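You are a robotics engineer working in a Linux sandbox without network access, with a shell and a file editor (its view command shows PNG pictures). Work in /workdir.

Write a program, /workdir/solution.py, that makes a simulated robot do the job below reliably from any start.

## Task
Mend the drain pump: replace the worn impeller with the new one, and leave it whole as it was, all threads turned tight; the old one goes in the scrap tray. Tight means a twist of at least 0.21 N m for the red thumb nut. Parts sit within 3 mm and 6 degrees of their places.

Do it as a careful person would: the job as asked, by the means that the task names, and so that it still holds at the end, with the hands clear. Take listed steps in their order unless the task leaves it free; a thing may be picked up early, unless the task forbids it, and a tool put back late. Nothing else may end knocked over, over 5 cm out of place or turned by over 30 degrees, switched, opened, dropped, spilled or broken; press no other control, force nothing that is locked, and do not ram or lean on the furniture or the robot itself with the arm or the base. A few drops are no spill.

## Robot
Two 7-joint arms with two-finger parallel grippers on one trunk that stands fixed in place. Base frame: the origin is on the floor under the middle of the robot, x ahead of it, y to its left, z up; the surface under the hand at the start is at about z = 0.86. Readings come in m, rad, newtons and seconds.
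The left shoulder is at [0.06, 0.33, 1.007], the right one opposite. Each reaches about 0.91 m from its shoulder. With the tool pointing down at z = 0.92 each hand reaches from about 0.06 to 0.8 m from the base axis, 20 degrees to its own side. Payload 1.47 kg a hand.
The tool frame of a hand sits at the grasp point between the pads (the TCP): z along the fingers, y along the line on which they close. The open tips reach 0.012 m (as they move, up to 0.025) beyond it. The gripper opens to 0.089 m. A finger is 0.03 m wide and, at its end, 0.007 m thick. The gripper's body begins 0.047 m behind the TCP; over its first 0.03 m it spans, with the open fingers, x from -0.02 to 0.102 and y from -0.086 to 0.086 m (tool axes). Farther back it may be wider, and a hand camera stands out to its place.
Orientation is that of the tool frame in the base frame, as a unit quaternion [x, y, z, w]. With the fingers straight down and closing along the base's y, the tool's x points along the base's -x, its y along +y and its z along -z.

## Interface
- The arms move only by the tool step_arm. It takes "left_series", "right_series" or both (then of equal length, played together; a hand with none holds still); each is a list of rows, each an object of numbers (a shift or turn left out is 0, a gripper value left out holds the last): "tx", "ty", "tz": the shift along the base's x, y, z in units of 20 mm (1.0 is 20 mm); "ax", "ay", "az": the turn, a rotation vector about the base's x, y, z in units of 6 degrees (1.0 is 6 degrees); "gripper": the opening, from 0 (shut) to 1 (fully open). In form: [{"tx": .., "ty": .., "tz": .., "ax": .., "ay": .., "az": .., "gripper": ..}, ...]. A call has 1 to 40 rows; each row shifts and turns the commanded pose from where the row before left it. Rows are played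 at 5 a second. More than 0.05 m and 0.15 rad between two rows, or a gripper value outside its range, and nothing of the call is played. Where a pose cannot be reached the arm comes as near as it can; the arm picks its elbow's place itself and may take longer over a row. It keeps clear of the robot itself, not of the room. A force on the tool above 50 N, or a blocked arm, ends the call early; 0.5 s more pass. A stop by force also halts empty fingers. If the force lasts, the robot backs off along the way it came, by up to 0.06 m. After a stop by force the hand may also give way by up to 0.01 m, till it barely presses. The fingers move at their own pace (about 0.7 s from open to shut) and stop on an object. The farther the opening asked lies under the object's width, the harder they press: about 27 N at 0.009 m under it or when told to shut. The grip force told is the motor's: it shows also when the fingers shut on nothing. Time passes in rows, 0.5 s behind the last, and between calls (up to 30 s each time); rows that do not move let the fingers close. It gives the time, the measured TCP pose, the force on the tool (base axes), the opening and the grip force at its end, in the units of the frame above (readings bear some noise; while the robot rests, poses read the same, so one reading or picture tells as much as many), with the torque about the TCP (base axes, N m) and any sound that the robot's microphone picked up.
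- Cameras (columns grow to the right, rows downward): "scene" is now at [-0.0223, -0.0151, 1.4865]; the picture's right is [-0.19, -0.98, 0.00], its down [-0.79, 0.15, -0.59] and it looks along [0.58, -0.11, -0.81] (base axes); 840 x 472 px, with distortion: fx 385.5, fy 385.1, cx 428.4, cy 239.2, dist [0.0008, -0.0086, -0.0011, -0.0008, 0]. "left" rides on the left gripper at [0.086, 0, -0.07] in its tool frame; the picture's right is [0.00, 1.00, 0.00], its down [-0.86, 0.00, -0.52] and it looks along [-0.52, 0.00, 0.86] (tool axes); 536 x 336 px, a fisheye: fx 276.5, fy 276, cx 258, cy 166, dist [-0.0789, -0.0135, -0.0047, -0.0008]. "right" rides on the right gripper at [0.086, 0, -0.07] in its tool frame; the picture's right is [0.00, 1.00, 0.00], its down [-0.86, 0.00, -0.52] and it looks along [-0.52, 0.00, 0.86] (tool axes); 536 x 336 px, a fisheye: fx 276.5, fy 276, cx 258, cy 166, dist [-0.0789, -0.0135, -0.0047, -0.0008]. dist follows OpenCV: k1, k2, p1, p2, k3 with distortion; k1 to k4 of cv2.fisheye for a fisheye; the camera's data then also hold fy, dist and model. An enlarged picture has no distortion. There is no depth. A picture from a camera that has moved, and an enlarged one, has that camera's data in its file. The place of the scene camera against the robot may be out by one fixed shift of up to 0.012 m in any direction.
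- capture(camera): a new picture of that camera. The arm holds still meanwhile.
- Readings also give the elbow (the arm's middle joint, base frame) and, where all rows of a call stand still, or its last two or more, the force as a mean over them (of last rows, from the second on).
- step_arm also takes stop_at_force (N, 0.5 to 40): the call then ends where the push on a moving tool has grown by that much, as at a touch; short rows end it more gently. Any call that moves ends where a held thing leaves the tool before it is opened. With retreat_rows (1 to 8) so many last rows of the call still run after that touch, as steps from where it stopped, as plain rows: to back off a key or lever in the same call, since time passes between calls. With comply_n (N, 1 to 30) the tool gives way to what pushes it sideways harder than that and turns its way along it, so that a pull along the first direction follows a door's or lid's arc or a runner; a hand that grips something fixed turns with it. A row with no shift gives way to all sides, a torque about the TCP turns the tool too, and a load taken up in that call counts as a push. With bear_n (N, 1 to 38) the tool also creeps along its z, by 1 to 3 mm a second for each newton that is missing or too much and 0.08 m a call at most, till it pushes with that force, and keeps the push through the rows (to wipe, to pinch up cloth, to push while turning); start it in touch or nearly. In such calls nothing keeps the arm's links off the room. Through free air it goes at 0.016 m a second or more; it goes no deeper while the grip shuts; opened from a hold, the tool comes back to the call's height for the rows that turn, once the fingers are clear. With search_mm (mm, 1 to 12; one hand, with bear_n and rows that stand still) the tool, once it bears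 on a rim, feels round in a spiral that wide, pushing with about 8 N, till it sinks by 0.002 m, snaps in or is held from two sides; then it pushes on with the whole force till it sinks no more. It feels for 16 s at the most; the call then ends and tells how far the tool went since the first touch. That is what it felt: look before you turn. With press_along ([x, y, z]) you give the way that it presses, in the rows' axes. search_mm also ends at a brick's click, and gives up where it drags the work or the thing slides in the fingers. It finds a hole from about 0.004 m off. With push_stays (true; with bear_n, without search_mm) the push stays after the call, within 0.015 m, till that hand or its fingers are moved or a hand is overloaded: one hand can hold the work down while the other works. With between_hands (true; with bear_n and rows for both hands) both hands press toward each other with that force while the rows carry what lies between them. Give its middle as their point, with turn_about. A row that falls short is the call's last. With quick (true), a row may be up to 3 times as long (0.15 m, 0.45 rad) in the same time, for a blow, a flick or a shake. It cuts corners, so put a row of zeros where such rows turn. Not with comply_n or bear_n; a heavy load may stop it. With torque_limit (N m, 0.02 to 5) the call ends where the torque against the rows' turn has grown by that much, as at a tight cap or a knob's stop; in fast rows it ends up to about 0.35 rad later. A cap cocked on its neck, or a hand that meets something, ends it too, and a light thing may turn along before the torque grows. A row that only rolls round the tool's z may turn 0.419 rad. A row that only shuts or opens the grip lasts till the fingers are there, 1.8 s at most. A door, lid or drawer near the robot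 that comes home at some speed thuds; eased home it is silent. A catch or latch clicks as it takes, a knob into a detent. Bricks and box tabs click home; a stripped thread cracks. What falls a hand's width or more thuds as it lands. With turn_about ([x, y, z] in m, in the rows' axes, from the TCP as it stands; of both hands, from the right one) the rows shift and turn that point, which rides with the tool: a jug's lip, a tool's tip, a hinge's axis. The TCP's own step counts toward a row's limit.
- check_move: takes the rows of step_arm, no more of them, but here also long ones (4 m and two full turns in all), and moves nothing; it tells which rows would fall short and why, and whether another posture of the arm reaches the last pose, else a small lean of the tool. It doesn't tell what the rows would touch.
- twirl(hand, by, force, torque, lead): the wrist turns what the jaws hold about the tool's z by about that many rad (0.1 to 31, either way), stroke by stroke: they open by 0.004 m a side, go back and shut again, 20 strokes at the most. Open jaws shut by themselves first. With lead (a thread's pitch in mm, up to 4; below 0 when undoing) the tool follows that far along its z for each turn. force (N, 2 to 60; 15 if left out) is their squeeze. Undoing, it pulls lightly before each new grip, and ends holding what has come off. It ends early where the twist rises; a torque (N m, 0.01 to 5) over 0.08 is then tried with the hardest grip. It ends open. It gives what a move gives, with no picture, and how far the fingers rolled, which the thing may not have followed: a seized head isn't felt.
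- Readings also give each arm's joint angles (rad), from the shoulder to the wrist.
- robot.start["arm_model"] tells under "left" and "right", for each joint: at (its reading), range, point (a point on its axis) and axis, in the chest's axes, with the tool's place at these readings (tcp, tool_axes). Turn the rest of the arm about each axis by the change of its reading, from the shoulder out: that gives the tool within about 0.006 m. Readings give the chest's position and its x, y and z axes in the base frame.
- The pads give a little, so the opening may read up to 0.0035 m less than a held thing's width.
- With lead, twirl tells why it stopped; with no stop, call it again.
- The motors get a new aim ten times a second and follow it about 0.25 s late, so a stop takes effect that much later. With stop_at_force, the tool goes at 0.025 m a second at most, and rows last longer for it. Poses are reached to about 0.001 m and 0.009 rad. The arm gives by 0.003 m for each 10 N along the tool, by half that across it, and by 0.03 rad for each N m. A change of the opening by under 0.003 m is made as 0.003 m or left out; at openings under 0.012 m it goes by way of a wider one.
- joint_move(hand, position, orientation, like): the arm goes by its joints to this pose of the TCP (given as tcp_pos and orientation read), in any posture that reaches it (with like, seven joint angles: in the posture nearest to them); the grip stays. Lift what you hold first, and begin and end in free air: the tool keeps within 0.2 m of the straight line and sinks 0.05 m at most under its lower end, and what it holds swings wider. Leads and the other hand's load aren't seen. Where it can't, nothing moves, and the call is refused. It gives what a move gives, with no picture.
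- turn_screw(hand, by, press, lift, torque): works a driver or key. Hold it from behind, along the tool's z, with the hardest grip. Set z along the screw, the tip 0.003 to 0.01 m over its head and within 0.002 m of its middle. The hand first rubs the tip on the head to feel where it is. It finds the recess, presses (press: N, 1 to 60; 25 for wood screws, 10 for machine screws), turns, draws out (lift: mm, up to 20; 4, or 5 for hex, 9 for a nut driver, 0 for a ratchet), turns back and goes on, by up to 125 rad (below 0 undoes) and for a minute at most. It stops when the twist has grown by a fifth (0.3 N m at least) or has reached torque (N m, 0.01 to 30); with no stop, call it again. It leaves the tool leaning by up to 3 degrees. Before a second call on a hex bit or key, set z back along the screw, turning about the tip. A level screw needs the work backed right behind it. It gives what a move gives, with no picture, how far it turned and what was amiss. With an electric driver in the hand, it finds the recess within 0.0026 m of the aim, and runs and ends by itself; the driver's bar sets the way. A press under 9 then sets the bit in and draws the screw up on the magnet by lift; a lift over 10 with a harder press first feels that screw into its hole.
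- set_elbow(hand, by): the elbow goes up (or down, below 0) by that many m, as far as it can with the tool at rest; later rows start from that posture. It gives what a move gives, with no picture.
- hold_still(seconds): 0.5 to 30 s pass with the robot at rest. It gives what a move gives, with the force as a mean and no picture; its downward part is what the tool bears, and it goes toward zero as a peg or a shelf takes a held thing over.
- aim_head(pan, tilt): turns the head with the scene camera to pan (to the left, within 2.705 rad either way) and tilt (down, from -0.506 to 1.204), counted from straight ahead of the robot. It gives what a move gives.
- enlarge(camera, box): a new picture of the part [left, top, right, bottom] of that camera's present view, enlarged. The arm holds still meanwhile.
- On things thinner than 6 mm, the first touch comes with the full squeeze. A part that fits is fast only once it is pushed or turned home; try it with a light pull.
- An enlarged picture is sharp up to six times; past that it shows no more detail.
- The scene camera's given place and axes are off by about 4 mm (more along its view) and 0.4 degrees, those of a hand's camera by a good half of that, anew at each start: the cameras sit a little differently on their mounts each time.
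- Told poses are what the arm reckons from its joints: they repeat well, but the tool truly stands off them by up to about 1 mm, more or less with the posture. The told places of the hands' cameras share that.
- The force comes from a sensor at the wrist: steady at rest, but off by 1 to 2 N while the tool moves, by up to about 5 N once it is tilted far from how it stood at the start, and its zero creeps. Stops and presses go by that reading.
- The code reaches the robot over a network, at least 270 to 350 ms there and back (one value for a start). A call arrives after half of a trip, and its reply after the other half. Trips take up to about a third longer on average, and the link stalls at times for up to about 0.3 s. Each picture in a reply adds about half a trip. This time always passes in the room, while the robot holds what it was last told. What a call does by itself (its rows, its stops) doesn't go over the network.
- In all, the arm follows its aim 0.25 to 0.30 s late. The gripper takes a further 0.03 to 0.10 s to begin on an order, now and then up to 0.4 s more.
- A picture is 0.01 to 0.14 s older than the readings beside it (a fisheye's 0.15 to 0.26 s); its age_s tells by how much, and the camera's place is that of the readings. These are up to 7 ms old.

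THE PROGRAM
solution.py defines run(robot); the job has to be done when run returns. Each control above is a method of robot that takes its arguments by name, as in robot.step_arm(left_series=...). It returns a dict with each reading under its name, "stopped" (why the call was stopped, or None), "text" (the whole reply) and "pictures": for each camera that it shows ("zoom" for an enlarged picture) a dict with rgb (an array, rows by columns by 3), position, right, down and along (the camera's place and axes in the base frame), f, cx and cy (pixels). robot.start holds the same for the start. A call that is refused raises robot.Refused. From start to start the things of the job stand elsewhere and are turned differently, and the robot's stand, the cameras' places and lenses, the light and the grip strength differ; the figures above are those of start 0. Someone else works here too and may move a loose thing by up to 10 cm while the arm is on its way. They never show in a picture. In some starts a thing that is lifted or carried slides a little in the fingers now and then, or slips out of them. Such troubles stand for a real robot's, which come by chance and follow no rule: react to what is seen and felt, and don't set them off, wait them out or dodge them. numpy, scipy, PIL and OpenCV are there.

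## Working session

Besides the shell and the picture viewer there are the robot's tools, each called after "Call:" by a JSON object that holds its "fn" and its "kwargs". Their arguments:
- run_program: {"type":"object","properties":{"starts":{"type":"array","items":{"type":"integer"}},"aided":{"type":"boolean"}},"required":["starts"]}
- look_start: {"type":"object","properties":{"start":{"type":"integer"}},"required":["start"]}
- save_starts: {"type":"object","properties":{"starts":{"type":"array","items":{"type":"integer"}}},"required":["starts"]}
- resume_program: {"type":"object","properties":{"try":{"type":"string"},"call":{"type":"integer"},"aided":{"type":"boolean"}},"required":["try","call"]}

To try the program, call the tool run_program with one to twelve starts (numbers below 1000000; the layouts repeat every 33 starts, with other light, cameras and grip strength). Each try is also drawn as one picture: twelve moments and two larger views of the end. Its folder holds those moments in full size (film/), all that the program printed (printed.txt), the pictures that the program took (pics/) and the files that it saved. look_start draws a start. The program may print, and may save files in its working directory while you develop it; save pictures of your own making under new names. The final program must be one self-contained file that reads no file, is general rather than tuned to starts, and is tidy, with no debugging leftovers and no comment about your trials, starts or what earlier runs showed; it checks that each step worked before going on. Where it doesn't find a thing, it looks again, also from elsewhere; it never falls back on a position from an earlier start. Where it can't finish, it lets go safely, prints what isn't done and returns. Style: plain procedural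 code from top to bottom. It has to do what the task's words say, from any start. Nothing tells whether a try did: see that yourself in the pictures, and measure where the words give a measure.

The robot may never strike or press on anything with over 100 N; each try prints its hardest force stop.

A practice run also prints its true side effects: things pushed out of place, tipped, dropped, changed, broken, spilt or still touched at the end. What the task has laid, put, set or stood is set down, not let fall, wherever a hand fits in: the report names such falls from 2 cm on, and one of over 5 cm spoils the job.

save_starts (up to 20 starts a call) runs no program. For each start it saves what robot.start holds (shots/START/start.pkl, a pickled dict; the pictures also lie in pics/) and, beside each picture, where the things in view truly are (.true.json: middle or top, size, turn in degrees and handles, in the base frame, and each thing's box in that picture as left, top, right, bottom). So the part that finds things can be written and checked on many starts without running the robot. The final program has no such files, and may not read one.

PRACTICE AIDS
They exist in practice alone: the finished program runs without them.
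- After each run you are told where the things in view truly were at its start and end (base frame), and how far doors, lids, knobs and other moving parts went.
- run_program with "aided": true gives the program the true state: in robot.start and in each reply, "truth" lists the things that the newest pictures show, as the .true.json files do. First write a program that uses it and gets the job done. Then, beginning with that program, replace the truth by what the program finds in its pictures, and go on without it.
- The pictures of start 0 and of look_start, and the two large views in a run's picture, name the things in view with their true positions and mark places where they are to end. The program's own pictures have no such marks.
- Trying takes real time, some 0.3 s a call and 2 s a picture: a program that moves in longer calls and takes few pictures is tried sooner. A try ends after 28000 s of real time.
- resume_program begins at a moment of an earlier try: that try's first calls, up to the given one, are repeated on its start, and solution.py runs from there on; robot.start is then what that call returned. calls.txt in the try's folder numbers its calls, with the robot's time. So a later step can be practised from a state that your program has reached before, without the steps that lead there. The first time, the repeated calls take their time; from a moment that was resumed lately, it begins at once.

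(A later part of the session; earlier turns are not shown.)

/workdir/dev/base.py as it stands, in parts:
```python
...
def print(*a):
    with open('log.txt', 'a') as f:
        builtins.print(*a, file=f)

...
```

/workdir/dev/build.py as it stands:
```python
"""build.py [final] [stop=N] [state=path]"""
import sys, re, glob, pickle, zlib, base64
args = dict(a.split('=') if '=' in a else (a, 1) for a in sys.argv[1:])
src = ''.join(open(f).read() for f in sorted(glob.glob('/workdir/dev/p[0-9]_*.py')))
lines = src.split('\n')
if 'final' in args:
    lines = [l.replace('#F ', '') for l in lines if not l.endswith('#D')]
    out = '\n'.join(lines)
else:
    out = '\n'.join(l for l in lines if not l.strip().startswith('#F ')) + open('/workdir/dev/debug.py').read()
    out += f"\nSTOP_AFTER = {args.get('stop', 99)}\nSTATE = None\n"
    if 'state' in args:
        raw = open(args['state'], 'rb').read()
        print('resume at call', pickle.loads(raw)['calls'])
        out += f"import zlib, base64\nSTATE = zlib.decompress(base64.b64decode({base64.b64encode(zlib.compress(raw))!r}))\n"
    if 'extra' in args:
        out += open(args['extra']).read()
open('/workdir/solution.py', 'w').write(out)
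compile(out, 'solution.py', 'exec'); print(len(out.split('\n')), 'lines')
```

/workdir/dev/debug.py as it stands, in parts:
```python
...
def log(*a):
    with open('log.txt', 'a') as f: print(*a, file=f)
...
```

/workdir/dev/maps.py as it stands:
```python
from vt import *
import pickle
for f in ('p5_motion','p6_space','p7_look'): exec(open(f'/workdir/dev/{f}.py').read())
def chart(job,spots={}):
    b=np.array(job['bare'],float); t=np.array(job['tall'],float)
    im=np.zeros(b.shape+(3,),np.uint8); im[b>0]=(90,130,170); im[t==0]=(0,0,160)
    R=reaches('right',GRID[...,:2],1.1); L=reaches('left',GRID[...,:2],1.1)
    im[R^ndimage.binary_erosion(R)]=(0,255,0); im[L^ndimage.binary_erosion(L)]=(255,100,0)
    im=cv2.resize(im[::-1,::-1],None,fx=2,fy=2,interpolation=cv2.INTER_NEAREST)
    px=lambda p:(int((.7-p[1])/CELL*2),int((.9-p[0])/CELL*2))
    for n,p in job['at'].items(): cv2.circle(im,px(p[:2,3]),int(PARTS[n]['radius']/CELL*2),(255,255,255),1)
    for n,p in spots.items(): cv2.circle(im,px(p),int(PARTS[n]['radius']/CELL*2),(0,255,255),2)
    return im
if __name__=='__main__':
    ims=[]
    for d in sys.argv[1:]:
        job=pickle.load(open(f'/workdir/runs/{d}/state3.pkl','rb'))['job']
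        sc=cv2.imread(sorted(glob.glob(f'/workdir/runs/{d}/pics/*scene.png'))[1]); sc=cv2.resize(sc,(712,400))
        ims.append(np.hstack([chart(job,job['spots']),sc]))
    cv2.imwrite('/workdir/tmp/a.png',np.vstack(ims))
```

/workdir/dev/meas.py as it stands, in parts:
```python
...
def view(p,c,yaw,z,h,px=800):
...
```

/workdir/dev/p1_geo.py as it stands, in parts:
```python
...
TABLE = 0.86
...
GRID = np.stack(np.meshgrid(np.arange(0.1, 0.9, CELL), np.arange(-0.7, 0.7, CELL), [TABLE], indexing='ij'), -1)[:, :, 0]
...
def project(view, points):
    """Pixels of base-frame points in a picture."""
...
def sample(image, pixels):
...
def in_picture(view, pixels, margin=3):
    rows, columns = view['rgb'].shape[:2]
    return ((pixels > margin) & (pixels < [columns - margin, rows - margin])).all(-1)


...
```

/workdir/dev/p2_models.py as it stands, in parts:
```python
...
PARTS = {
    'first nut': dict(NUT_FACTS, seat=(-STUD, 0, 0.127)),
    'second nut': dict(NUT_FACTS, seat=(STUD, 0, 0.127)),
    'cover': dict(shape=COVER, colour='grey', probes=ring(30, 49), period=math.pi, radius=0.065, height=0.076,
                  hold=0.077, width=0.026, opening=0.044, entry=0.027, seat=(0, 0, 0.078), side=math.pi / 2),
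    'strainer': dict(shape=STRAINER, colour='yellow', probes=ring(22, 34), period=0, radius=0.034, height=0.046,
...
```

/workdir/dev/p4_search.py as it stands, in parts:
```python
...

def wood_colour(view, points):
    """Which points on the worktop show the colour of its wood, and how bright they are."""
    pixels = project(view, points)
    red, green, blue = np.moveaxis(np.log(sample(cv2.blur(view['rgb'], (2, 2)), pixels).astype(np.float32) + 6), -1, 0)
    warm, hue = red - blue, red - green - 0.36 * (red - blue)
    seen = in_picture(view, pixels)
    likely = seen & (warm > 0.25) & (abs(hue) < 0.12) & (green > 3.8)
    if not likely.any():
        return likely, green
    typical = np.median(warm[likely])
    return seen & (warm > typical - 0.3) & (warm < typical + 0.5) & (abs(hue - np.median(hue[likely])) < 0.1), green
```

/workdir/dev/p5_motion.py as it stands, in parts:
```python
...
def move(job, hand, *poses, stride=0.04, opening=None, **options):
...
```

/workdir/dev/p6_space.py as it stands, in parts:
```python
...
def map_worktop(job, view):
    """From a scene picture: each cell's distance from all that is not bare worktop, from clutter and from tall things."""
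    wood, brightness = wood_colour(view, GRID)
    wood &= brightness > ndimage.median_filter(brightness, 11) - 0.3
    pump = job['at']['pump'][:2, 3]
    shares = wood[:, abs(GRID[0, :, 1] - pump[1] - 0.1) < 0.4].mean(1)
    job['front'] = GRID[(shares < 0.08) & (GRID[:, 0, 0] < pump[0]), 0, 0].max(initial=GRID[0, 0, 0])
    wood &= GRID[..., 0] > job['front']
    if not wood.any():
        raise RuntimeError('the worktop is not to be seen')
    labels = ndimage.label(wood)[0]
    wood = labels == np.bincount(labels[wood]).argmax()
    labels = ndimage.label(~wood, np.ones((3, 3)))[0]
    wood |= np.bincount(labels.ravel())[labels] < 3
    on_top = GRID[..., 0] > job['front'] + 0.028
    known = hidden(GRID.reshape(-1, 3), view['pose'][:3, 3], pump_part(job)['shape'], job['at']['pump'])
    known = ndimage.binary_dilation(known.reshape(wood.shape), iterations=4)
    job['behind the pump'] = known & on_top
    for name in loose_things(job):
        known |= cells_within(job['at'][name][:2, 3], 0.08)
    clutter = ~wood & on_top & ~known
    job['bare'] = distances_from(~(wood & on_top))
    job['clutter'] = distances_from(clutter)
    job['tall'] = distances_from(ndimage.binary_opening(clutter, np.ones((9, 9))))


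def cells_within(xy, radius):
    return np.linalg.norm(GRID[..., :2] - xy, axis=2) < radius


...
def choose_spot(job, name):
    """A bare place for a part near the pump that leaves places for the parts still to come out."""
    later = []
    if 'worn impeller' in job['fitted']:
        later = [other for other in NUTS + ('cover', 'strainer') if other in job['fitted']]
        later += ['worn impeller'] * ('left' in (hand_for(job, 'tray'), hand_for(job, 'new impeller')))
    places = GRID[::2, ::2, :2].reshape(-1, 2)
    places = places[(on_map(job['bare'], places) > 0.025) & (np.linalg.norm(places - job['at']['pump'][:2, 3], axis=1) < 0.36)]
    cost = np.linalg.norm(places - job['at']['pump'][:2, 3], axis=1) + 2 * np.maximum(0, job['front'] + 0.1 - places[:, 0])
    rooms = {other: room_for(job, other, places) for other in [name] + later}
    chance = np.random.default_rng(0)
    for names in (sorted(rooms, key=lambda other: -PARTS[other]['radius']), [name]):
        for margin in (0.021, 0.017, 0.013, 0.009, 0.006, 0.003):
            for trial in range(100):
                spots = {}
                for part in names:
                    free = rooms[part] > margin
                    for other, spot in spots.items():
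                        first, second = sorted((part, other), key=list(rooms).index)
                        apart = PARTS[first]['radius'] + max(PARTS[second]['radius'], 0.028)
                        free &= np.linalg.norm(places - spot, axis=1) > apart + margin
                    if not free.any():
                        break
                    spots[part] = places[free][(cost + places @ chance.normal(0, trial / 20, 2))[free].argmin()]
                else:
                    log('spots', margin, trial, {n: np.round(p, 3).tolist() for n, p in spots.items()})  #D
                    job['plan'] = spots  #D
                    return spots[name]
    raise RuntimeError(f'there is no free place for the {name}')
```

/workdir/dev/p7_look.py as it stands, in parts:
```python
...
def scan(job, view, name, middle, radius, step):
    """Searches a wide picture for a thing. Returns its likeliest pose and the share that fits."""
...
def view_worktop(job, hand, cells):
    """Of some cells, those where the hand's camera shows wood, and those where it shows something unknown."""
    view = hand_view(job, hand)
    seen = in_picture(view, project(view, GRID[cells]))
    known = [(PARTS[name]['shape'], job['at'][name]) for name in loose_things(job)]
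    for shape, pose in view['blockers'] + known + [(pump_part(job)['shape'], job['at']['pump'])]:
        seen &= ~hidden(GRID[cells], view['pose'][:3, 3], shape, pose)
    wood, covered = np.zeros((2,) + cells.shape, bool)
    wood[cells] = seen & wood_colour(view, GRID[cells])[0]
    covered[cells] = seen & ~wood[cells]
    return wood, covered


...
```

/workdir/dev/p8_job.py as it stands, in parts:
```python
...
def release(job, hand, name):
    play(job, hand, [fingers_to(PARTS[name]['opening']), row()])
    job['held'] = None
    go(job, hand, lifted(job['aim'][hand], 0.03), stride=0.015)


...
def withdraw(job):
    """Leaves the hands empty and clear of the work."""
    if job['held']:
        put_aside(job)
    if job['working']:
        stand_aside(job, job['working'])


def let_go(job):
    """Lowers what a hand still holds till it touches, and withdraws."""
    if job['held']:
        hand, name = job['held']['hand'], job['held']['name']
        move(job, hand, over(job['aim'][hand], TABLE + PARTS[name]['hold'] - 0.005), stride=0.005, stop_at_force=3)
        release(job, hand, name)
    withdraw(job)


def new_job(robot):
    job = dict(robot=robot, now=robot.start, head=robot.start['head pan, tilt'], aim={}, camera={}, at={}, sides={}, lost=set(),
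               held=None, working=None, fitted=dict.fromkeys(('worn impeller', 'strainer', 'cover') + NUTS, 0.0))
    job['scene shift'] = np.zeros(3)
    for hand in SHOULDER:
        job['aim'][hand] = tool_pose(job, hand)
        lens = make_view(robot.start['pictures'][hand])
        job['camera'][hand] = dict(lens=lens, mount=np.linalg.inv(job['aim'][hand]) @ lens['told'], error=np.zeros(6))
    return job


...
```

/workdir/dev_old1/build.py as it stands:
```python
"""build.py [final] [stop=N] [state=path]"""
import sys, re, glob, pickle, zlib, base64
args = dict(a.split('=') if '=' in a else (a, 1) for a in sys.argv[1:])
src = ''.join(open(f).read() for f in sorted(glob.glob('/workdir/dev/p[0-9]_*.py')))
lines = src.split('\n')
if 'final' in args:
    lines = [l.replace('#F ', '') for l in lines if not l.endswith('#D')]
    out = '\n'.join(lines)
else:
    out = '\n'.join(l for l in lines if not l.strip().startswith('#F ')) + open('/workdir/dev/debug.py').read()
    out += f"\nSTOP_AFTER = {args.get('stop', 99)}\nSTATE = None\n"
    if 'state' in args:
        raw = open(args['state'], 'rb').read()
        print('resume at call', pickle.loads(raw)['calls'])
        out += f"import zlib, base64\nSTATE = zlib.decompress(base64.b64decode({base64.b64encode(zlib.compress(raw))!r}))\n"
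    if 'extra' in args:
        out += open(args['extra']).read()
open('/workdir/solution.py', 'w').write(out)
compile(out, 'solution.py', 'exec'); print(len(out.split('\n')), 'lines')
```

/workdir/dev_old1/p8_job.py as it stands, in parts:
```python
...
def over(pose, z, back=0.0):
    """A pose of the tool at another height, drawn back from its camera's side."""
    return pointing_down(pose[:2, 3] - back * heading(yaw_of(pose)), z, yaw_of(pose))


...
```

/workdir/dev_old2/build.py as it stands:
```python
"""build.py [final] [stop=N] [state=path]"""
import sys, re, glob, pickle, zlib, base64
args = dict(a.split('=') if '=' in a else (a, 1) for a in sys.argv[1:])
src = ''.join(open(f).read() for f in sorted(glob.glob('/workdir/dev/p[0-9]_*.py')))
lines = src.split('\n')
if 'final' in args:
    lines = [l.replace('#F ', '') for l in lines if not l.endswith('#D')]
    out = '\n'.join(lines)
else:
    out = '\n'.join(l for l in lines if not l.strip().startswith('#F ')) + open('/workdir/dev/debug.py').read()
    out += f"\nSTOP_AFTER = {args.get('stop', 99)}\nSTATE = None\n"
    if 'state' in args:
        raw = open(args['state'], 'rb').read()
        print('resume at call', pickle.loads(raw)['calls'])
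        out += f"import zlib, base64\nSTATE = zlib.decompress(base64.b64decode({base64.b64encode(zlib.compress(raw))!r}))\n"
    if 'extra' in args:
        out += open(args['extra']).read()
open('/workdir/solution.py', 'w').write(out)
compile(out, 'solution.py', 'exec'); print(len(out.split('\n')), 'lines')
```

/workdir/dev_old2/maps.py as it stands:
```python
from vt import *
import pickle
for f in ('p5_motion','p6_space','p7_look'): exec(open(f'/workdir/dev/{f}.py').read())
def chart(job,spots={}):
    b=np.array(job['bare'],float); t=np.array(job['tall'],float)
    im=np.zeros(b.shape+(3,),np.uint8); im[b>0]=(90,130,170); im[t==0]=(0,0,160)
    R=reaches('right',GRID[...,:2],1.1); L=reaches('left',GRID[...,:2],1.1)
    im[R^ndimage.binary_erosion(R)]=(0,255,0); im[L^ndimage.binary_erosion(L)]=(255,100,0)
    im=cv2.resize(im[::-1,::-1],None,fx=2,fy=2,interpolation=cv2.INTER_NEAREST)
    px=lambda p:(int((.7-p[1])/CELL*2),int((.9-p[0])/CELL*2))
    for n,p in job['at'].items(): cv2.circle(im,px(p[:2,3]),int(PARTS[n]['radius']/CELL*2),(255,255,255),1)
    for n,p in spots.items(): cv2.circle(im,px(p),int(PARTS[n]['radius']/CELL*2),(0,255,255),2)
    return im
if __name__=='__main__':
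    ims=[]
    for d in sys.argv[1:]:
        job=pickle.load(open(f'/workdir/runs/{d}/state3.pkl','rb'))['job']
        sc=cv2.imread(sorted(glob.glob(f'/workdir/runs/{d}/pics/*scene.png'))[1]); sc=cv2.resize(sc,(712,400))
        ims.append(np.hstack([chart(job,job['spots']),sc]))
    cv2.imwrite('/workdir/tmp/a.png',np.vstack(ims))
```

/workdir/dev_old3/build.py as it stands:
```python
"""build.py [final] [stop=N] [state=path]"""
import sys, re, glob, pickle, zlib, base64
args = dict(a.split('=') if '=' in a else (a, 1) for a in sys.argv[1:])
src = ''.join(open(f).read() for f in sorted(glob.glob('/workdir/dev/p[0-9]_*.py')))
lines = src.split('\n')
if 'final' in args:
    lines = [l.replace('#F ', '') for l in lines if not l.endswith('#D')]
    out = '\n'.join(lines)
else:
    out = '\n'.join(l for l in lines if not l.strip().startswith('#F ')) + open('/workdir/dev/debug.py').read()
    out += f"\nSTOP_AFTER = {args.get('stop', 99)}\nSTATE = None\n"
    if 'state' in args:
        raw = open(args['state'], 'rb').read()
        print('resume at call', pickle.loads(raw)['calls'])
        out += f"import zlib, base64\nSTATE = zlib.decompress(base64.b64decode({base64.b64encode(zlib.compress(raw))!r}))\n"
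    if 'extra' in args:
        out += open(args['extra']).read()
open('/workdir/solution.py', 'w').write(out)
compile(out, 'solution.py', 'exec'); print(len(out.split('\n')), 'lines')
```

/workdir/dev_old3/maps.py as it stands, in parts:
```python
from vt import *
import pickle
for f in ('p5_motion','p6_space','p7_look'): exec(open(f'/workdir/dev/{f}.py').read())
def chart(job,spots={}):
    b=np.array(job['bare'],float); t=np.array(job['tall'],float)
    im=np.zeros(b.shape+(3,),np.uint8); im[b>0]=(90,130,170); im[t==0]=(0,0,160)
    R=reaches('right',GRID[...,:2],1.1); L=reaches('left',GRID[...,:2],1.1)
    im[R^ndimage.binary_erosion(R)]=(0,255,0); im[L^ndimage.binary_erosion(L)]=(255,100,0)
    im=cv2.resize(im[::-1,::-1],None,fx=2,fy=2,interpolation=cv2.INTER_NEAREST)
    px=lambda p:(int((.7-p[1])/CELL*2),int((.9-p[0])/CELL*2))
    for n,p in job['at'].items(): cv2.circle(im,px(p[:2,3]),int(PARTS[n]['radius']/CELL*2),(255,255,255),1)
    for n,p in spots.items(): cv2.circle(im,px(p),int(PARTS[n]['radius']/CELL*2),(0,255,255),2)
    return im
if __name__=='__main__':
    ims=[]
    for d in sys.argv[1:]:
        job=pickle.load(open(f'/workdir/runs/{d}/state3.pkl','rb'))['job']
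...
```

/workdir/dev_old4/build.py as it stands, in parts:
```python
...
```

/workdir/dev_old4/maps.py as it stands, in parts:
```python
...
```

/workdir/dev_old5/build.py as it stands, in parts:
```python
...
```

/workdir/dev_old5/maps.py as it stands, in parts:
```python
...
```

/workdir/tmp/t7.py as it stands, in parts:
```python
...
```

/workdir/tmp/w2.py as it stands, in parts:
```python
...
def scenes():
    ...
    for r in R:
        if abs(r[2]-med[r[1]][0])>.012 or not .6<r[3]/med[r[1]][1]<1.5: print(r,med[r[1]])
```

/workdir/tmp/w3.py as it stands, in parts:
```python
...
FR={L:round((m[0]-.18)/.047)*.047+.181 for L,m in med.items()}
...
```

```bash
cd /workdir; python - <<'E'
p='dev/p4_search.py'; s=open(p).read()
i=s.index('def wood_colour'); j=s.index('\n\n\n',i) if '\n\n\n' in s[i:] else len(s)
new='''def wood_colour(view, points, samples):
    """Which points show the worktop's wood, as most of the samples among them do, and how bright they are."""
    pixels = project(view, points)
    red, green, blue = np.moveaxis(np.log(sample(cv2.blur(view['rgb'], (2, 2)), pixels).astype(np.float32) + 6), -1, 0)
    warm, hue = red - blue, red - green - 0.36 * (red - blue)
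    seen = in_picture(view, pixels)
    samples = samples & seen & (warm > 0.15) & (abs(hue) < 0.15) & (green > 3.8)
    if not samples.any():
        return samples, green
    warm, hue = warm - np.median(warm[samples]), hue - np.median(hue[samples])
    return seen & (warm > -0.19) & (warm < 0.5) & (abs(hue) < 0.1), green'''
s=s[:i]+new+(s[j:] if j<len(s) else '\n')
open(p,'w').write(s)
p='dev/p6_space.py'; s=open(p).read()
s=s.replace("""    wood, brightness = wood_colour(view, GRID)
""","""    places = [at[:2, 3] for at in job['at'].values()]
    round_things = np.any([cells_within(xy, 0.13) & ~cells_within(xy, 0.085) for xy in places], 0)
    wood, brightness = wood_colour(view, GRID, round_things)
""")
s=s.replace("""    raise RuntimeError(f'there is no free place for the {name}')""","""    if rooms[name].max(initial=-1) < -0.012:
        raise RuntimeError(f'there is no free place for the {name}')
    return places[rooms[name].argmax()]""")
open(p,'w').write(s)
p='dev/p7_look.py'; s=open(p).read()
s=s.replace("""    wood[cells] = seen & wood_colour(view, GRID[cells])[0]""","""    wood[cells] = seen & wood_colour(view, GRID[cells], seen & (job['bare'][cells] > 0))[0]""")
open(p,'w').write(s)
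p='dev/p8_job.py'; s=open(p).read()
old=s[s.index('def let_go'):s.index('def new_job')]
new='''def let_go(job):
    """Lowers what a hand still holds, lets it go if it comes to stand on something, and withdraws."""
    if job['held']:
        hand, name = job['held']['hand'], job['held']['name']
        if move(job, hand, over(job['aim'][hand], TABLE + PARTS[name]['hold'] - 0.01), stride=0.005, stop_at_force=3):
            release(job, hand, name)
    withdraw(job)


'''
s=s.replace(old,new)
open(p,'w').write(s)
E
tail -c 400 dev/p4_search.py; sed -i 's/    pickle.dump(med,open.*/    med0=pickle.load(open("\/workdir\/tmp\/fronts.pkl","rb"))/; s/>.012 or/>.02 or/; s/^    print({L.*/    print([round(float(m[0]-med0[L][0]),3) for L,m in med.items()],[round(float(m[1]\/med0[L][1]),2) for L,m in med.items()])/' tmp/w2.py; python tmp/w2.py; python tmp/t7.py $(ls runs | grep ^032 | grep -v 252) 2>&1 | sed 's/([0-9-]*\/[0-9]*)//g' | cut -c1-200
```

```text
 6), -1, 0)
    warm, hue = red - blue, red - green - 0.36 * (red - blue)
    seen = in_picture(view, pixels)
    samples = samples & seen & (warm > 0.15) & (abs(hue) < 0.15) & (green > 3.8)
    if not samples.any():
        return samples, green
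    warm, hue = warm - np.median(warm[samples]), hue - np.median(hue[samples])
    return seen & (warm > -0.19) & (warm < 0.5) & (abs(hue) < 0.1), green
[0.002, -0.002, 0.004, 0.0, 0.004, 0.0, 0.002, 0.002, 0.0, -0.002, 0.002, 0.0, 0.006, -0.004, 0.002, 0.002, 0.006, 0.004, 0.01, 0.002, 0.004, 0.004, 0.0, 0.006, 0.002, 0.0, 0.004, 0.002, 0.004, 0.002, -0.01, 0.002, 0.01] [1.21, 1.13, 1.04, 1.23, 1.21, 1.07, 1.22, 1.06, 1.07, 1.26, 1.06, 1.13, 1.27, 1.14, 1.14, 1.07, 1.12, 1.11, 1.07, 1.0, 1.21, 1.14, 1.2, 1.31, 1.04, 1.27, 1.18, 1.15, 1.26, 1.0, 1.23, 1.0, 1.25]
('shot5073', 24, np.float64(0.29600000000000015), np.int64(17002), np.float64(0.535)) (np.float64(0.27600000000000013), np.float64(19042.0))
032_start216 c:-0.6,-0.3 f:-0.6,-0.3 f:-0.5,-0.1 s:-0.7,-0.5 s:-0.8,-0.7 f:-0.3,-0.4 s:-0.7,-0.7 f:-0.3,-0.2 f:-0.4,-0.2 s:-1.4,-1.1
032_start221 c:-0.3,-0.5 f:0.8,0.9 f:0.4,0.7 s:-0.2,0.2 s:-0.4,-0.0 f:0.9,0.8 s:-0.2,0.1 f:1.0,0.2 f:0.2,0.5 s:-0.1,0.2
032_start232 c:-0.1,0.2 f:-0.3,-0.0 f:-0.1,0.2 s:-0.4,-0.2 s:-0.7,-0.4 s:-0.4,-0.2 f:0.1,0.1 s:-0.5,-0.2 f:0.0,0.2 f:-0.1,0.1 s:-0.4,-0.1
032_start246 c:-0.3,-0.3 f:-0.4,-0.3 s:-0.3,-0.4 s:-0.4,-0.3 s:-0.0,-0.4 f:-0.2,-0.2 s:-0.5,-0.6 f:-0.1,-0.0 f:-0.2,-0.1 s:-0.6,-0.7
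032_start247 c:-0.7,-0.5 f:-0.2,-0.3 s:-0.2,-0.2 s:-0.0,-0.1 f:-0.4,-0.7 s:-0.0,-0.0 f:-0.7,-0.9 f:-0.2,-0.4 s:-0.1,-0.2
032_start248 c:-0.7,-1.0 f:-0.0,-0.3 s:-0.8,-0.6 s:-1.6,-1.4 s:-0.5,-0.5 f:-0.3,-1.0 s:-0.8,-0.5 f:-0.4,-0.6 f:-0.6,-0.9 s:-0.7,-0.4
032_start253 c:0.3,0.3 f:0.5,0.5 f:0.4,0.3 s:0.5,0.2 s:0.4,0.0 f:0.1,-0.5 s:0.4,0.1 f:-0.6,-1.1 f:0.4,0.1 s:0.6,0.3
032_start257 c:-0.0,-0.2 f:0.1,0.1 s:0.2,-0.1 s:-0.1,-0.2 f:0.4,0.0 s:0.2,0.0 f:0.0,-0.2 f:-0.0,-0.2 s:0.3,0.1
032_start259 c:-0.2,0.3 f:0.0,0.5 s:-0.1,-0.0 s:0.1,0.2 s:-0.1,-0.1 f:-0.0,-0.3 s:-0.3,-0.2 f:-0.2,-0.1 f:-0.3,-0.3 s:-0.3,-0.2
032_start260 c:-0.4,-0.2 f:-0.1,0.1 s:-0.5,-0.8 s:-0.5,-0.4 s:-0.7,-0.5 f:0.2,0.1 s:-0.3,-0.6 f:-0.1,0.2 f:-0.3,-0.1 s:-0.3,-0.4
032_start263 c:-1.2,1.5 f:-0.5,-0.1 s:-1.0,-0.5 s:-1.1,-0.6 f:-0.2,-0.2 s:-0.8,-0.3 f:-0.5,-0.2 f:-0.1,0.1 s:-0.8,-0.3
```

```bash
cd /workdir; cat > tmp/w5.py <<'E'
import sys; sys.path.insert(0,'/workdir/tmp')
from w3 import *
import maps
R=[]; J={}
for run,n,v,job,tr in scenes():
    if run.startswith('shot'): continue
    map_worktop(job,v); f=FR[n%33]; pump=job['at']['pump'][:2,3]; X=GRID[...,0]; Y=GRID[...,1]
    zone=(X>f+.045)&(X<f+.29)&(Y>pump[1]-.13)&(Y<.3)&~job['behind the pump']
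    for nm in job['at']: zone&=~cells_within(job['at'][nm][:2,3],.1)
    R.append((((job['bare']==0)&zone).sum(),((job['tall']==0)&zone).sum(),run)); J[run]=(job,v)
R.sort(reverse=True); print([(int(a),int(b),c) for a,b,c in R[:10]], np.median([r[0] for r in R]))
ims=[]
for _,_,run in R[:2]+[(0,0,'032_start252')]:
    job,v=J[run]; ims.append(np.hstack([maps.chart(job),cv2.resize(v['rgb'][...,::-1],(712,400))]))
cv2.imwrite('/workdir/tmp/a.png',cv2.resize(np.vstack(ims),None,fx=.8,fy=.8,interpolation=cv2.INTER_AREA))
E
python tmp/w5.py
```

```text
[(207, 60, '021_start30'), (90, 85, '029_start129'), (62, 54, '031_start212'), (43, 0, '028_start108'), (37, 0, '026_start1'), (26, 18, '029_start146'), (24, 0, '029_start133'), (20, 0, '031_start221'), (17, 17, '028_start118'), (17, 12, '026_start57')] 0.0
```

View /workdir/tmp/a.png

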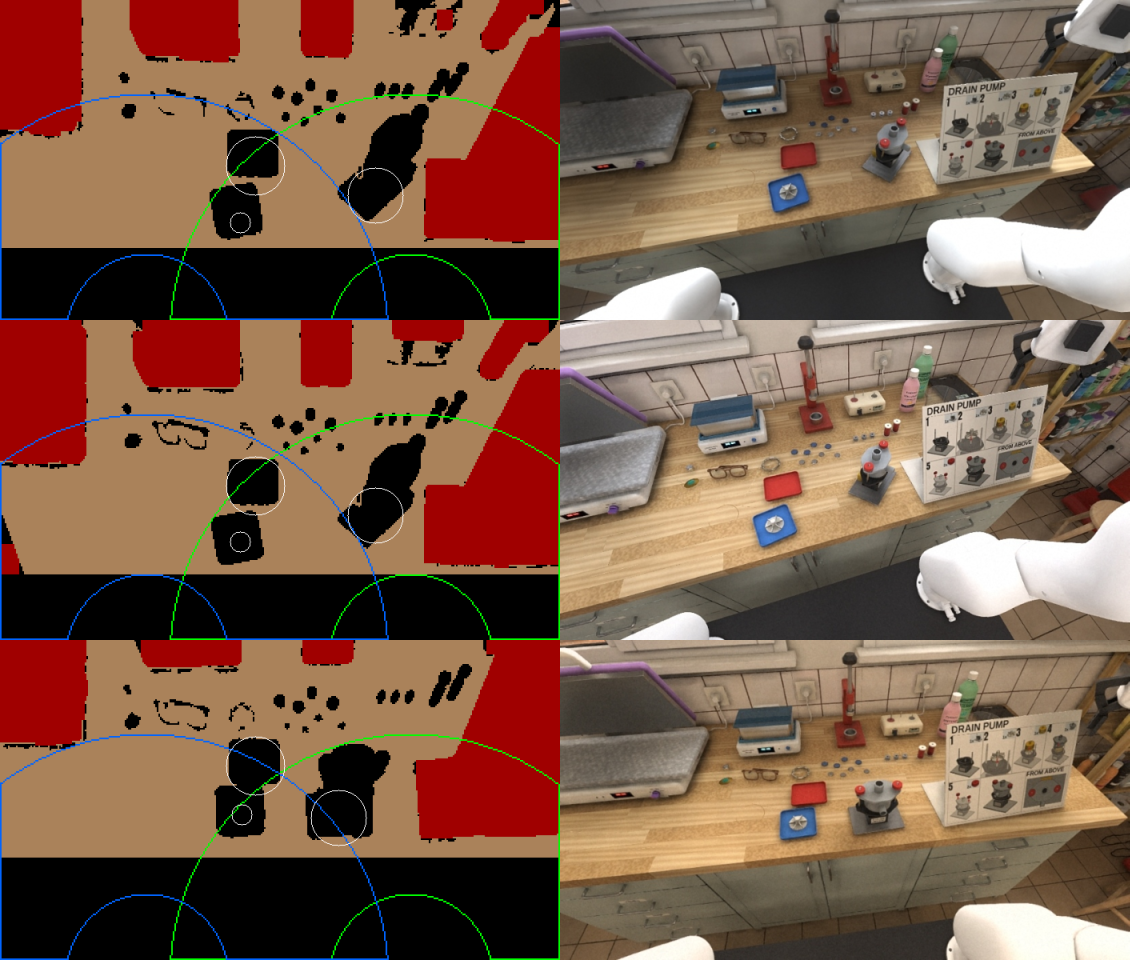

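```bash
cd /workdir; nproc; cat dev/p4_search.py; cat > tmp/w6.py <<'E'
import sys; sys.path.insert(0,'/workdir/tmp')
from w2 import *
import vt
vt.record=lambda *a: None
sh=[]
for i,(run,n,v,job0,tr) in enumerate(scenes()):
    if n<5000 or i%2!=int(sys.argv[1]): continue
    v['soft']=cv2.GaussianBlur(np.sqrt(v['rgb'].astype(np.float32)+12),(0,0),.8)
    job=dict(job0,at={}); r=[]
    for nm in ('pump','tray','new impeller'):
        p,s=scan(job,v,nm,(0.5,0),0.42,0.004); e=np.linalg.norm(p[:2,3]-job0['at'][nm][:2,3]); r+=[s,e]
        if e>.03 or s<.7: print(run,nm,round(s,2),round(e,3))
    sh.append(r)
print(len(sh),np.min(sh,0).round(3),np.max(sh,0).round(3))
E
(OMP_NUM_THREADS=1 python tmp/w6.py 0 & OMP_NUM_THREADS=1 python tmp/w6.py 1; wait)
```

```text
2


# ---------------------------------------------------------------- searching pictures

def colour_mask(view, colour):
    red, green, blue = np.moveaxis(np.log(cv2.blur(view['rgb'], (3, 3)).astype(np.float32) + 6), 2, 0)
    warm, ruddy, yellow = red - blue, red - green, green - blue
    masks = dict(red=(ruddy > 0.5) & (warm > 0.55) & (yellow < 0.45),
                 yellow=(yellow - ruddy > 0.4) & (ruddy < 0.4),
                 blue=warm < -0.45,
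                 tan=(warm > 0.3) & (ruddy > 0.05) & (yellow > 0.12),
                 grey=(abs(warm) < 0.38) & (abs(ruddy) < 0.22))
    return masks[colour].astype(np.float32)


def edge_field(view, blur):
    """At each pixel the direction of the edges nearby, as a vector at twice their normal's angle."""
    gx = cv2.Sobel(view['soft'], cv2.CV_32F, 1, 0) / 8
    gy = cv2.Sobel(view['soft'], cv2.CV_32F, 0, 1) / 8
    xx, yy, xy = (gx * gx).sum(2), (gy * gy).sum(2), (gx * gy).sum(2)
    field = np.stack([xx - yy, 2 * xy], -1) / (xx + yy + 0.05)[..., None]
    return cv2.GaussianBlur(field, (0, 0), blur)


def likely_poses(view, part, poses, shifts, step):
    """Of some poses, each shifted in many ways, the few where colour and edges best suit a part."""
    mask = colour_mask(view, part['colour'])
    field = edge_field(view, max(0.8, 0.5 * step * view['f'] / np.linalg.norm(poses[0][:3, 3] - view['pose'][:3, 3])))
    scored = []
    for pose in poses if len(shifts) else []:
        pixels = project(view, shifts[:, None] + apply(pose, np.array(part['probes']) / 1000))
        coloured = (sample(mask, pixels) * in_picture(view, pixels)).mean(1)
        tried, coloured = shifts[coloured > 0.55], coloured[coloured > 0.55]
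        if not len(tried):
            continue
        points, directions = visible_edges(dict(view, blockers=[]), part['shape'], frame(np.median(tried, 0)) @ pose, False)
        keep = np.linspace(0, len(points) - 1, min(len(points), 160)).astype(int)
        pixels = project(view, tried[:, None] + apply(pose, points[keep]))
        ahead = project(view, tried[:, None] + apply(pose, points[keep] + 1e-3 * directions[keep]))
        dx, dy = np.moveaxis(ahead - pixels, 2, 0)
        values = sample(field, pixels)
        match = (values[..., 0] * (dy * dy - dx * dx) - values[..., 1] * 2 * dx * dy) / (dx * dx + dy * dy + 1e-9)
        scores = (match * in_picture(view, pixels)).mean(1) * np.sqrt(coloured)
        scored += [(scores[k], frame(tried[k]) @ pose) for k in np.argsort(-scores)[:30]]
    chosen = []
    for _, pose in sorted(scored, key=lambda entry: -entry[0]):
        apart = step * (2.5 if len(chosen) < 3 else 12)
        if len(chosen) < 6 and all(np.linalg.norm(pose[:3, 3] - other[:3, 3]) > apart for other in chosen):
            chosen.append(pose)
    return chosen


def vacant(places, taken):
    """Which places are not those where other parts stand."""
    return np.all([np.linalg.norm(places - place, axis=-1) > 0.015 for place in taken], 0)


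def shifts_round(xy, radius, step, taken):
    """Shifts from a place to the vacant ones round it that are near a hand's reach."""
    offsets = np.arange(-radius, radius + step / 2, step)
    shifts = np.stack(np.meshgrid(offsets, offsets, [0.0]), -1).reshape(-1, 3)
    places = xy + shifts[:, :2]
    near = np.max([spare_reach(hand, places, TRAVEL) for hand in SHOULDER], 0) > -0.06
    return shifts[near & vacant(places, taken)]


def search(view, part, guess, radius, swing, step, sag, taken=()):
    """The pose of an upright part within a radius and a swing in yaw of a guess, and the share that fits.

    sag tells how far its height may be off, and taken where other parts stand.
    """
    swing = min(swing, part['period'] / 2)
    turns = np.linspace(-swing, swing, 2 * math.ceil(swing * part['radius'] / step / 1.5) + 1)
    poses = [turned_to(guess, yaw_of(guess) + turn) for turn in turns]
    spread = [0.01, 0.01, sag, 0.002, 0.002, 0.1 if part['period'] else 1e-5]
    widths = (1.5 * step, step, max(0.001, step / 2), 0.0006)
    poses = [guess] + likely_poses(view, part, poses, shifts_round(guess[:2, 3], radius, step, taken), step)
    fits = [fit_pose([view], part['shape'], pose, pose @ frame([0, 0, 0.7 * part['height']]), spread, widths) for pose in poses]
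    return best_of(fit for fit in fits if vacant(fit[0][:2, 3], taken))


def search_aslant(views, part, guesses, radius, taken):
    """The pose of a part that may lean, within a radius of some upright guesses, and the share that fits all views."""
    middle = frame([0, 0, part['height'] / 2])
    leans = [np.zeros(3)] + [np.append(lean * heading(k * math.pi / 3 + 2.5 * lean), 0) for lean in (0.2, 0.4) for k in range(6)]
    poses = [guess @ middle @ frame([0, 0, 0], lean) @ np.linalg.inv(middle) for guess in guesses for lean in leans]
    shifts = shifts_round(guesses[0][:2, 3], radius, 0.003, taken)
    spread = [0.01, 0.01, 0.01, 0.15, 0.15, 0.15 if part['period'] else 1e-5]
    fits = []
    for view in views:
        for pose in likely_poses(view, part, poses, shifts, 0.003):
            pose = fit_pose([view], part['shape'], pose, pose @ middle, spread, (0.004, 0.002))[0]
            fits.append(fit_pose(views, part['shape'], pose, pose @ middle, spread, (0.006, 0.004, 0.002, 0.001, 0.0006)))
    return best_of(fit for fit in fits if vacant(fit[0][:2, 3], taken))


def wood_colour(view, points, samples):
    """Which points show the worktop's wood, as most of the samples among them do, and how bright they are."""
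    pixels = project(view, points)
    red, green, blue = np.moveaxis(np.log(sample(cv2.blur(view['rgb'], (2, 2)), pixels).astype(np.float32) + 6), -1, 0)
    warm, hue = red - blue, red - green - 0.36 * (red - blue)
    seen = in_picture(view, pixels)
    samples = samples & seen & (warm > 0.15) & (abs(hue) < 0.15) & (green > 3.8)
    if not samples.any():
        return samples, green
    warm, hue = warm - np.median(warm[samples]), hue - np.median(hue[samples])
    return seen & (warm > -0.19) & (warm < 0.5) & (abs(hue) < 0.1), green
shot5004 tray 0.69 0.017
shot5010 pump 0.68 0.004
shot5052 tray 0.67 0.013
shot5058 tray 0.65 0.007
shot5088 tray 0.68 0.01
50 [0.684 0.001 0.655 0.001 0.788 0.001] [0.852 0.014 0.986 0.018 0.932 0.016]
shot5029 tray 0.7 0.011
50 [0.706 0.001 0.697 0.001 0.81  0.001] [0.874 0.024 0.986 0.026 0.949 0.024]
```

```bash
cd /workdir; python dev/build.py
```

```text
1651 lines
```

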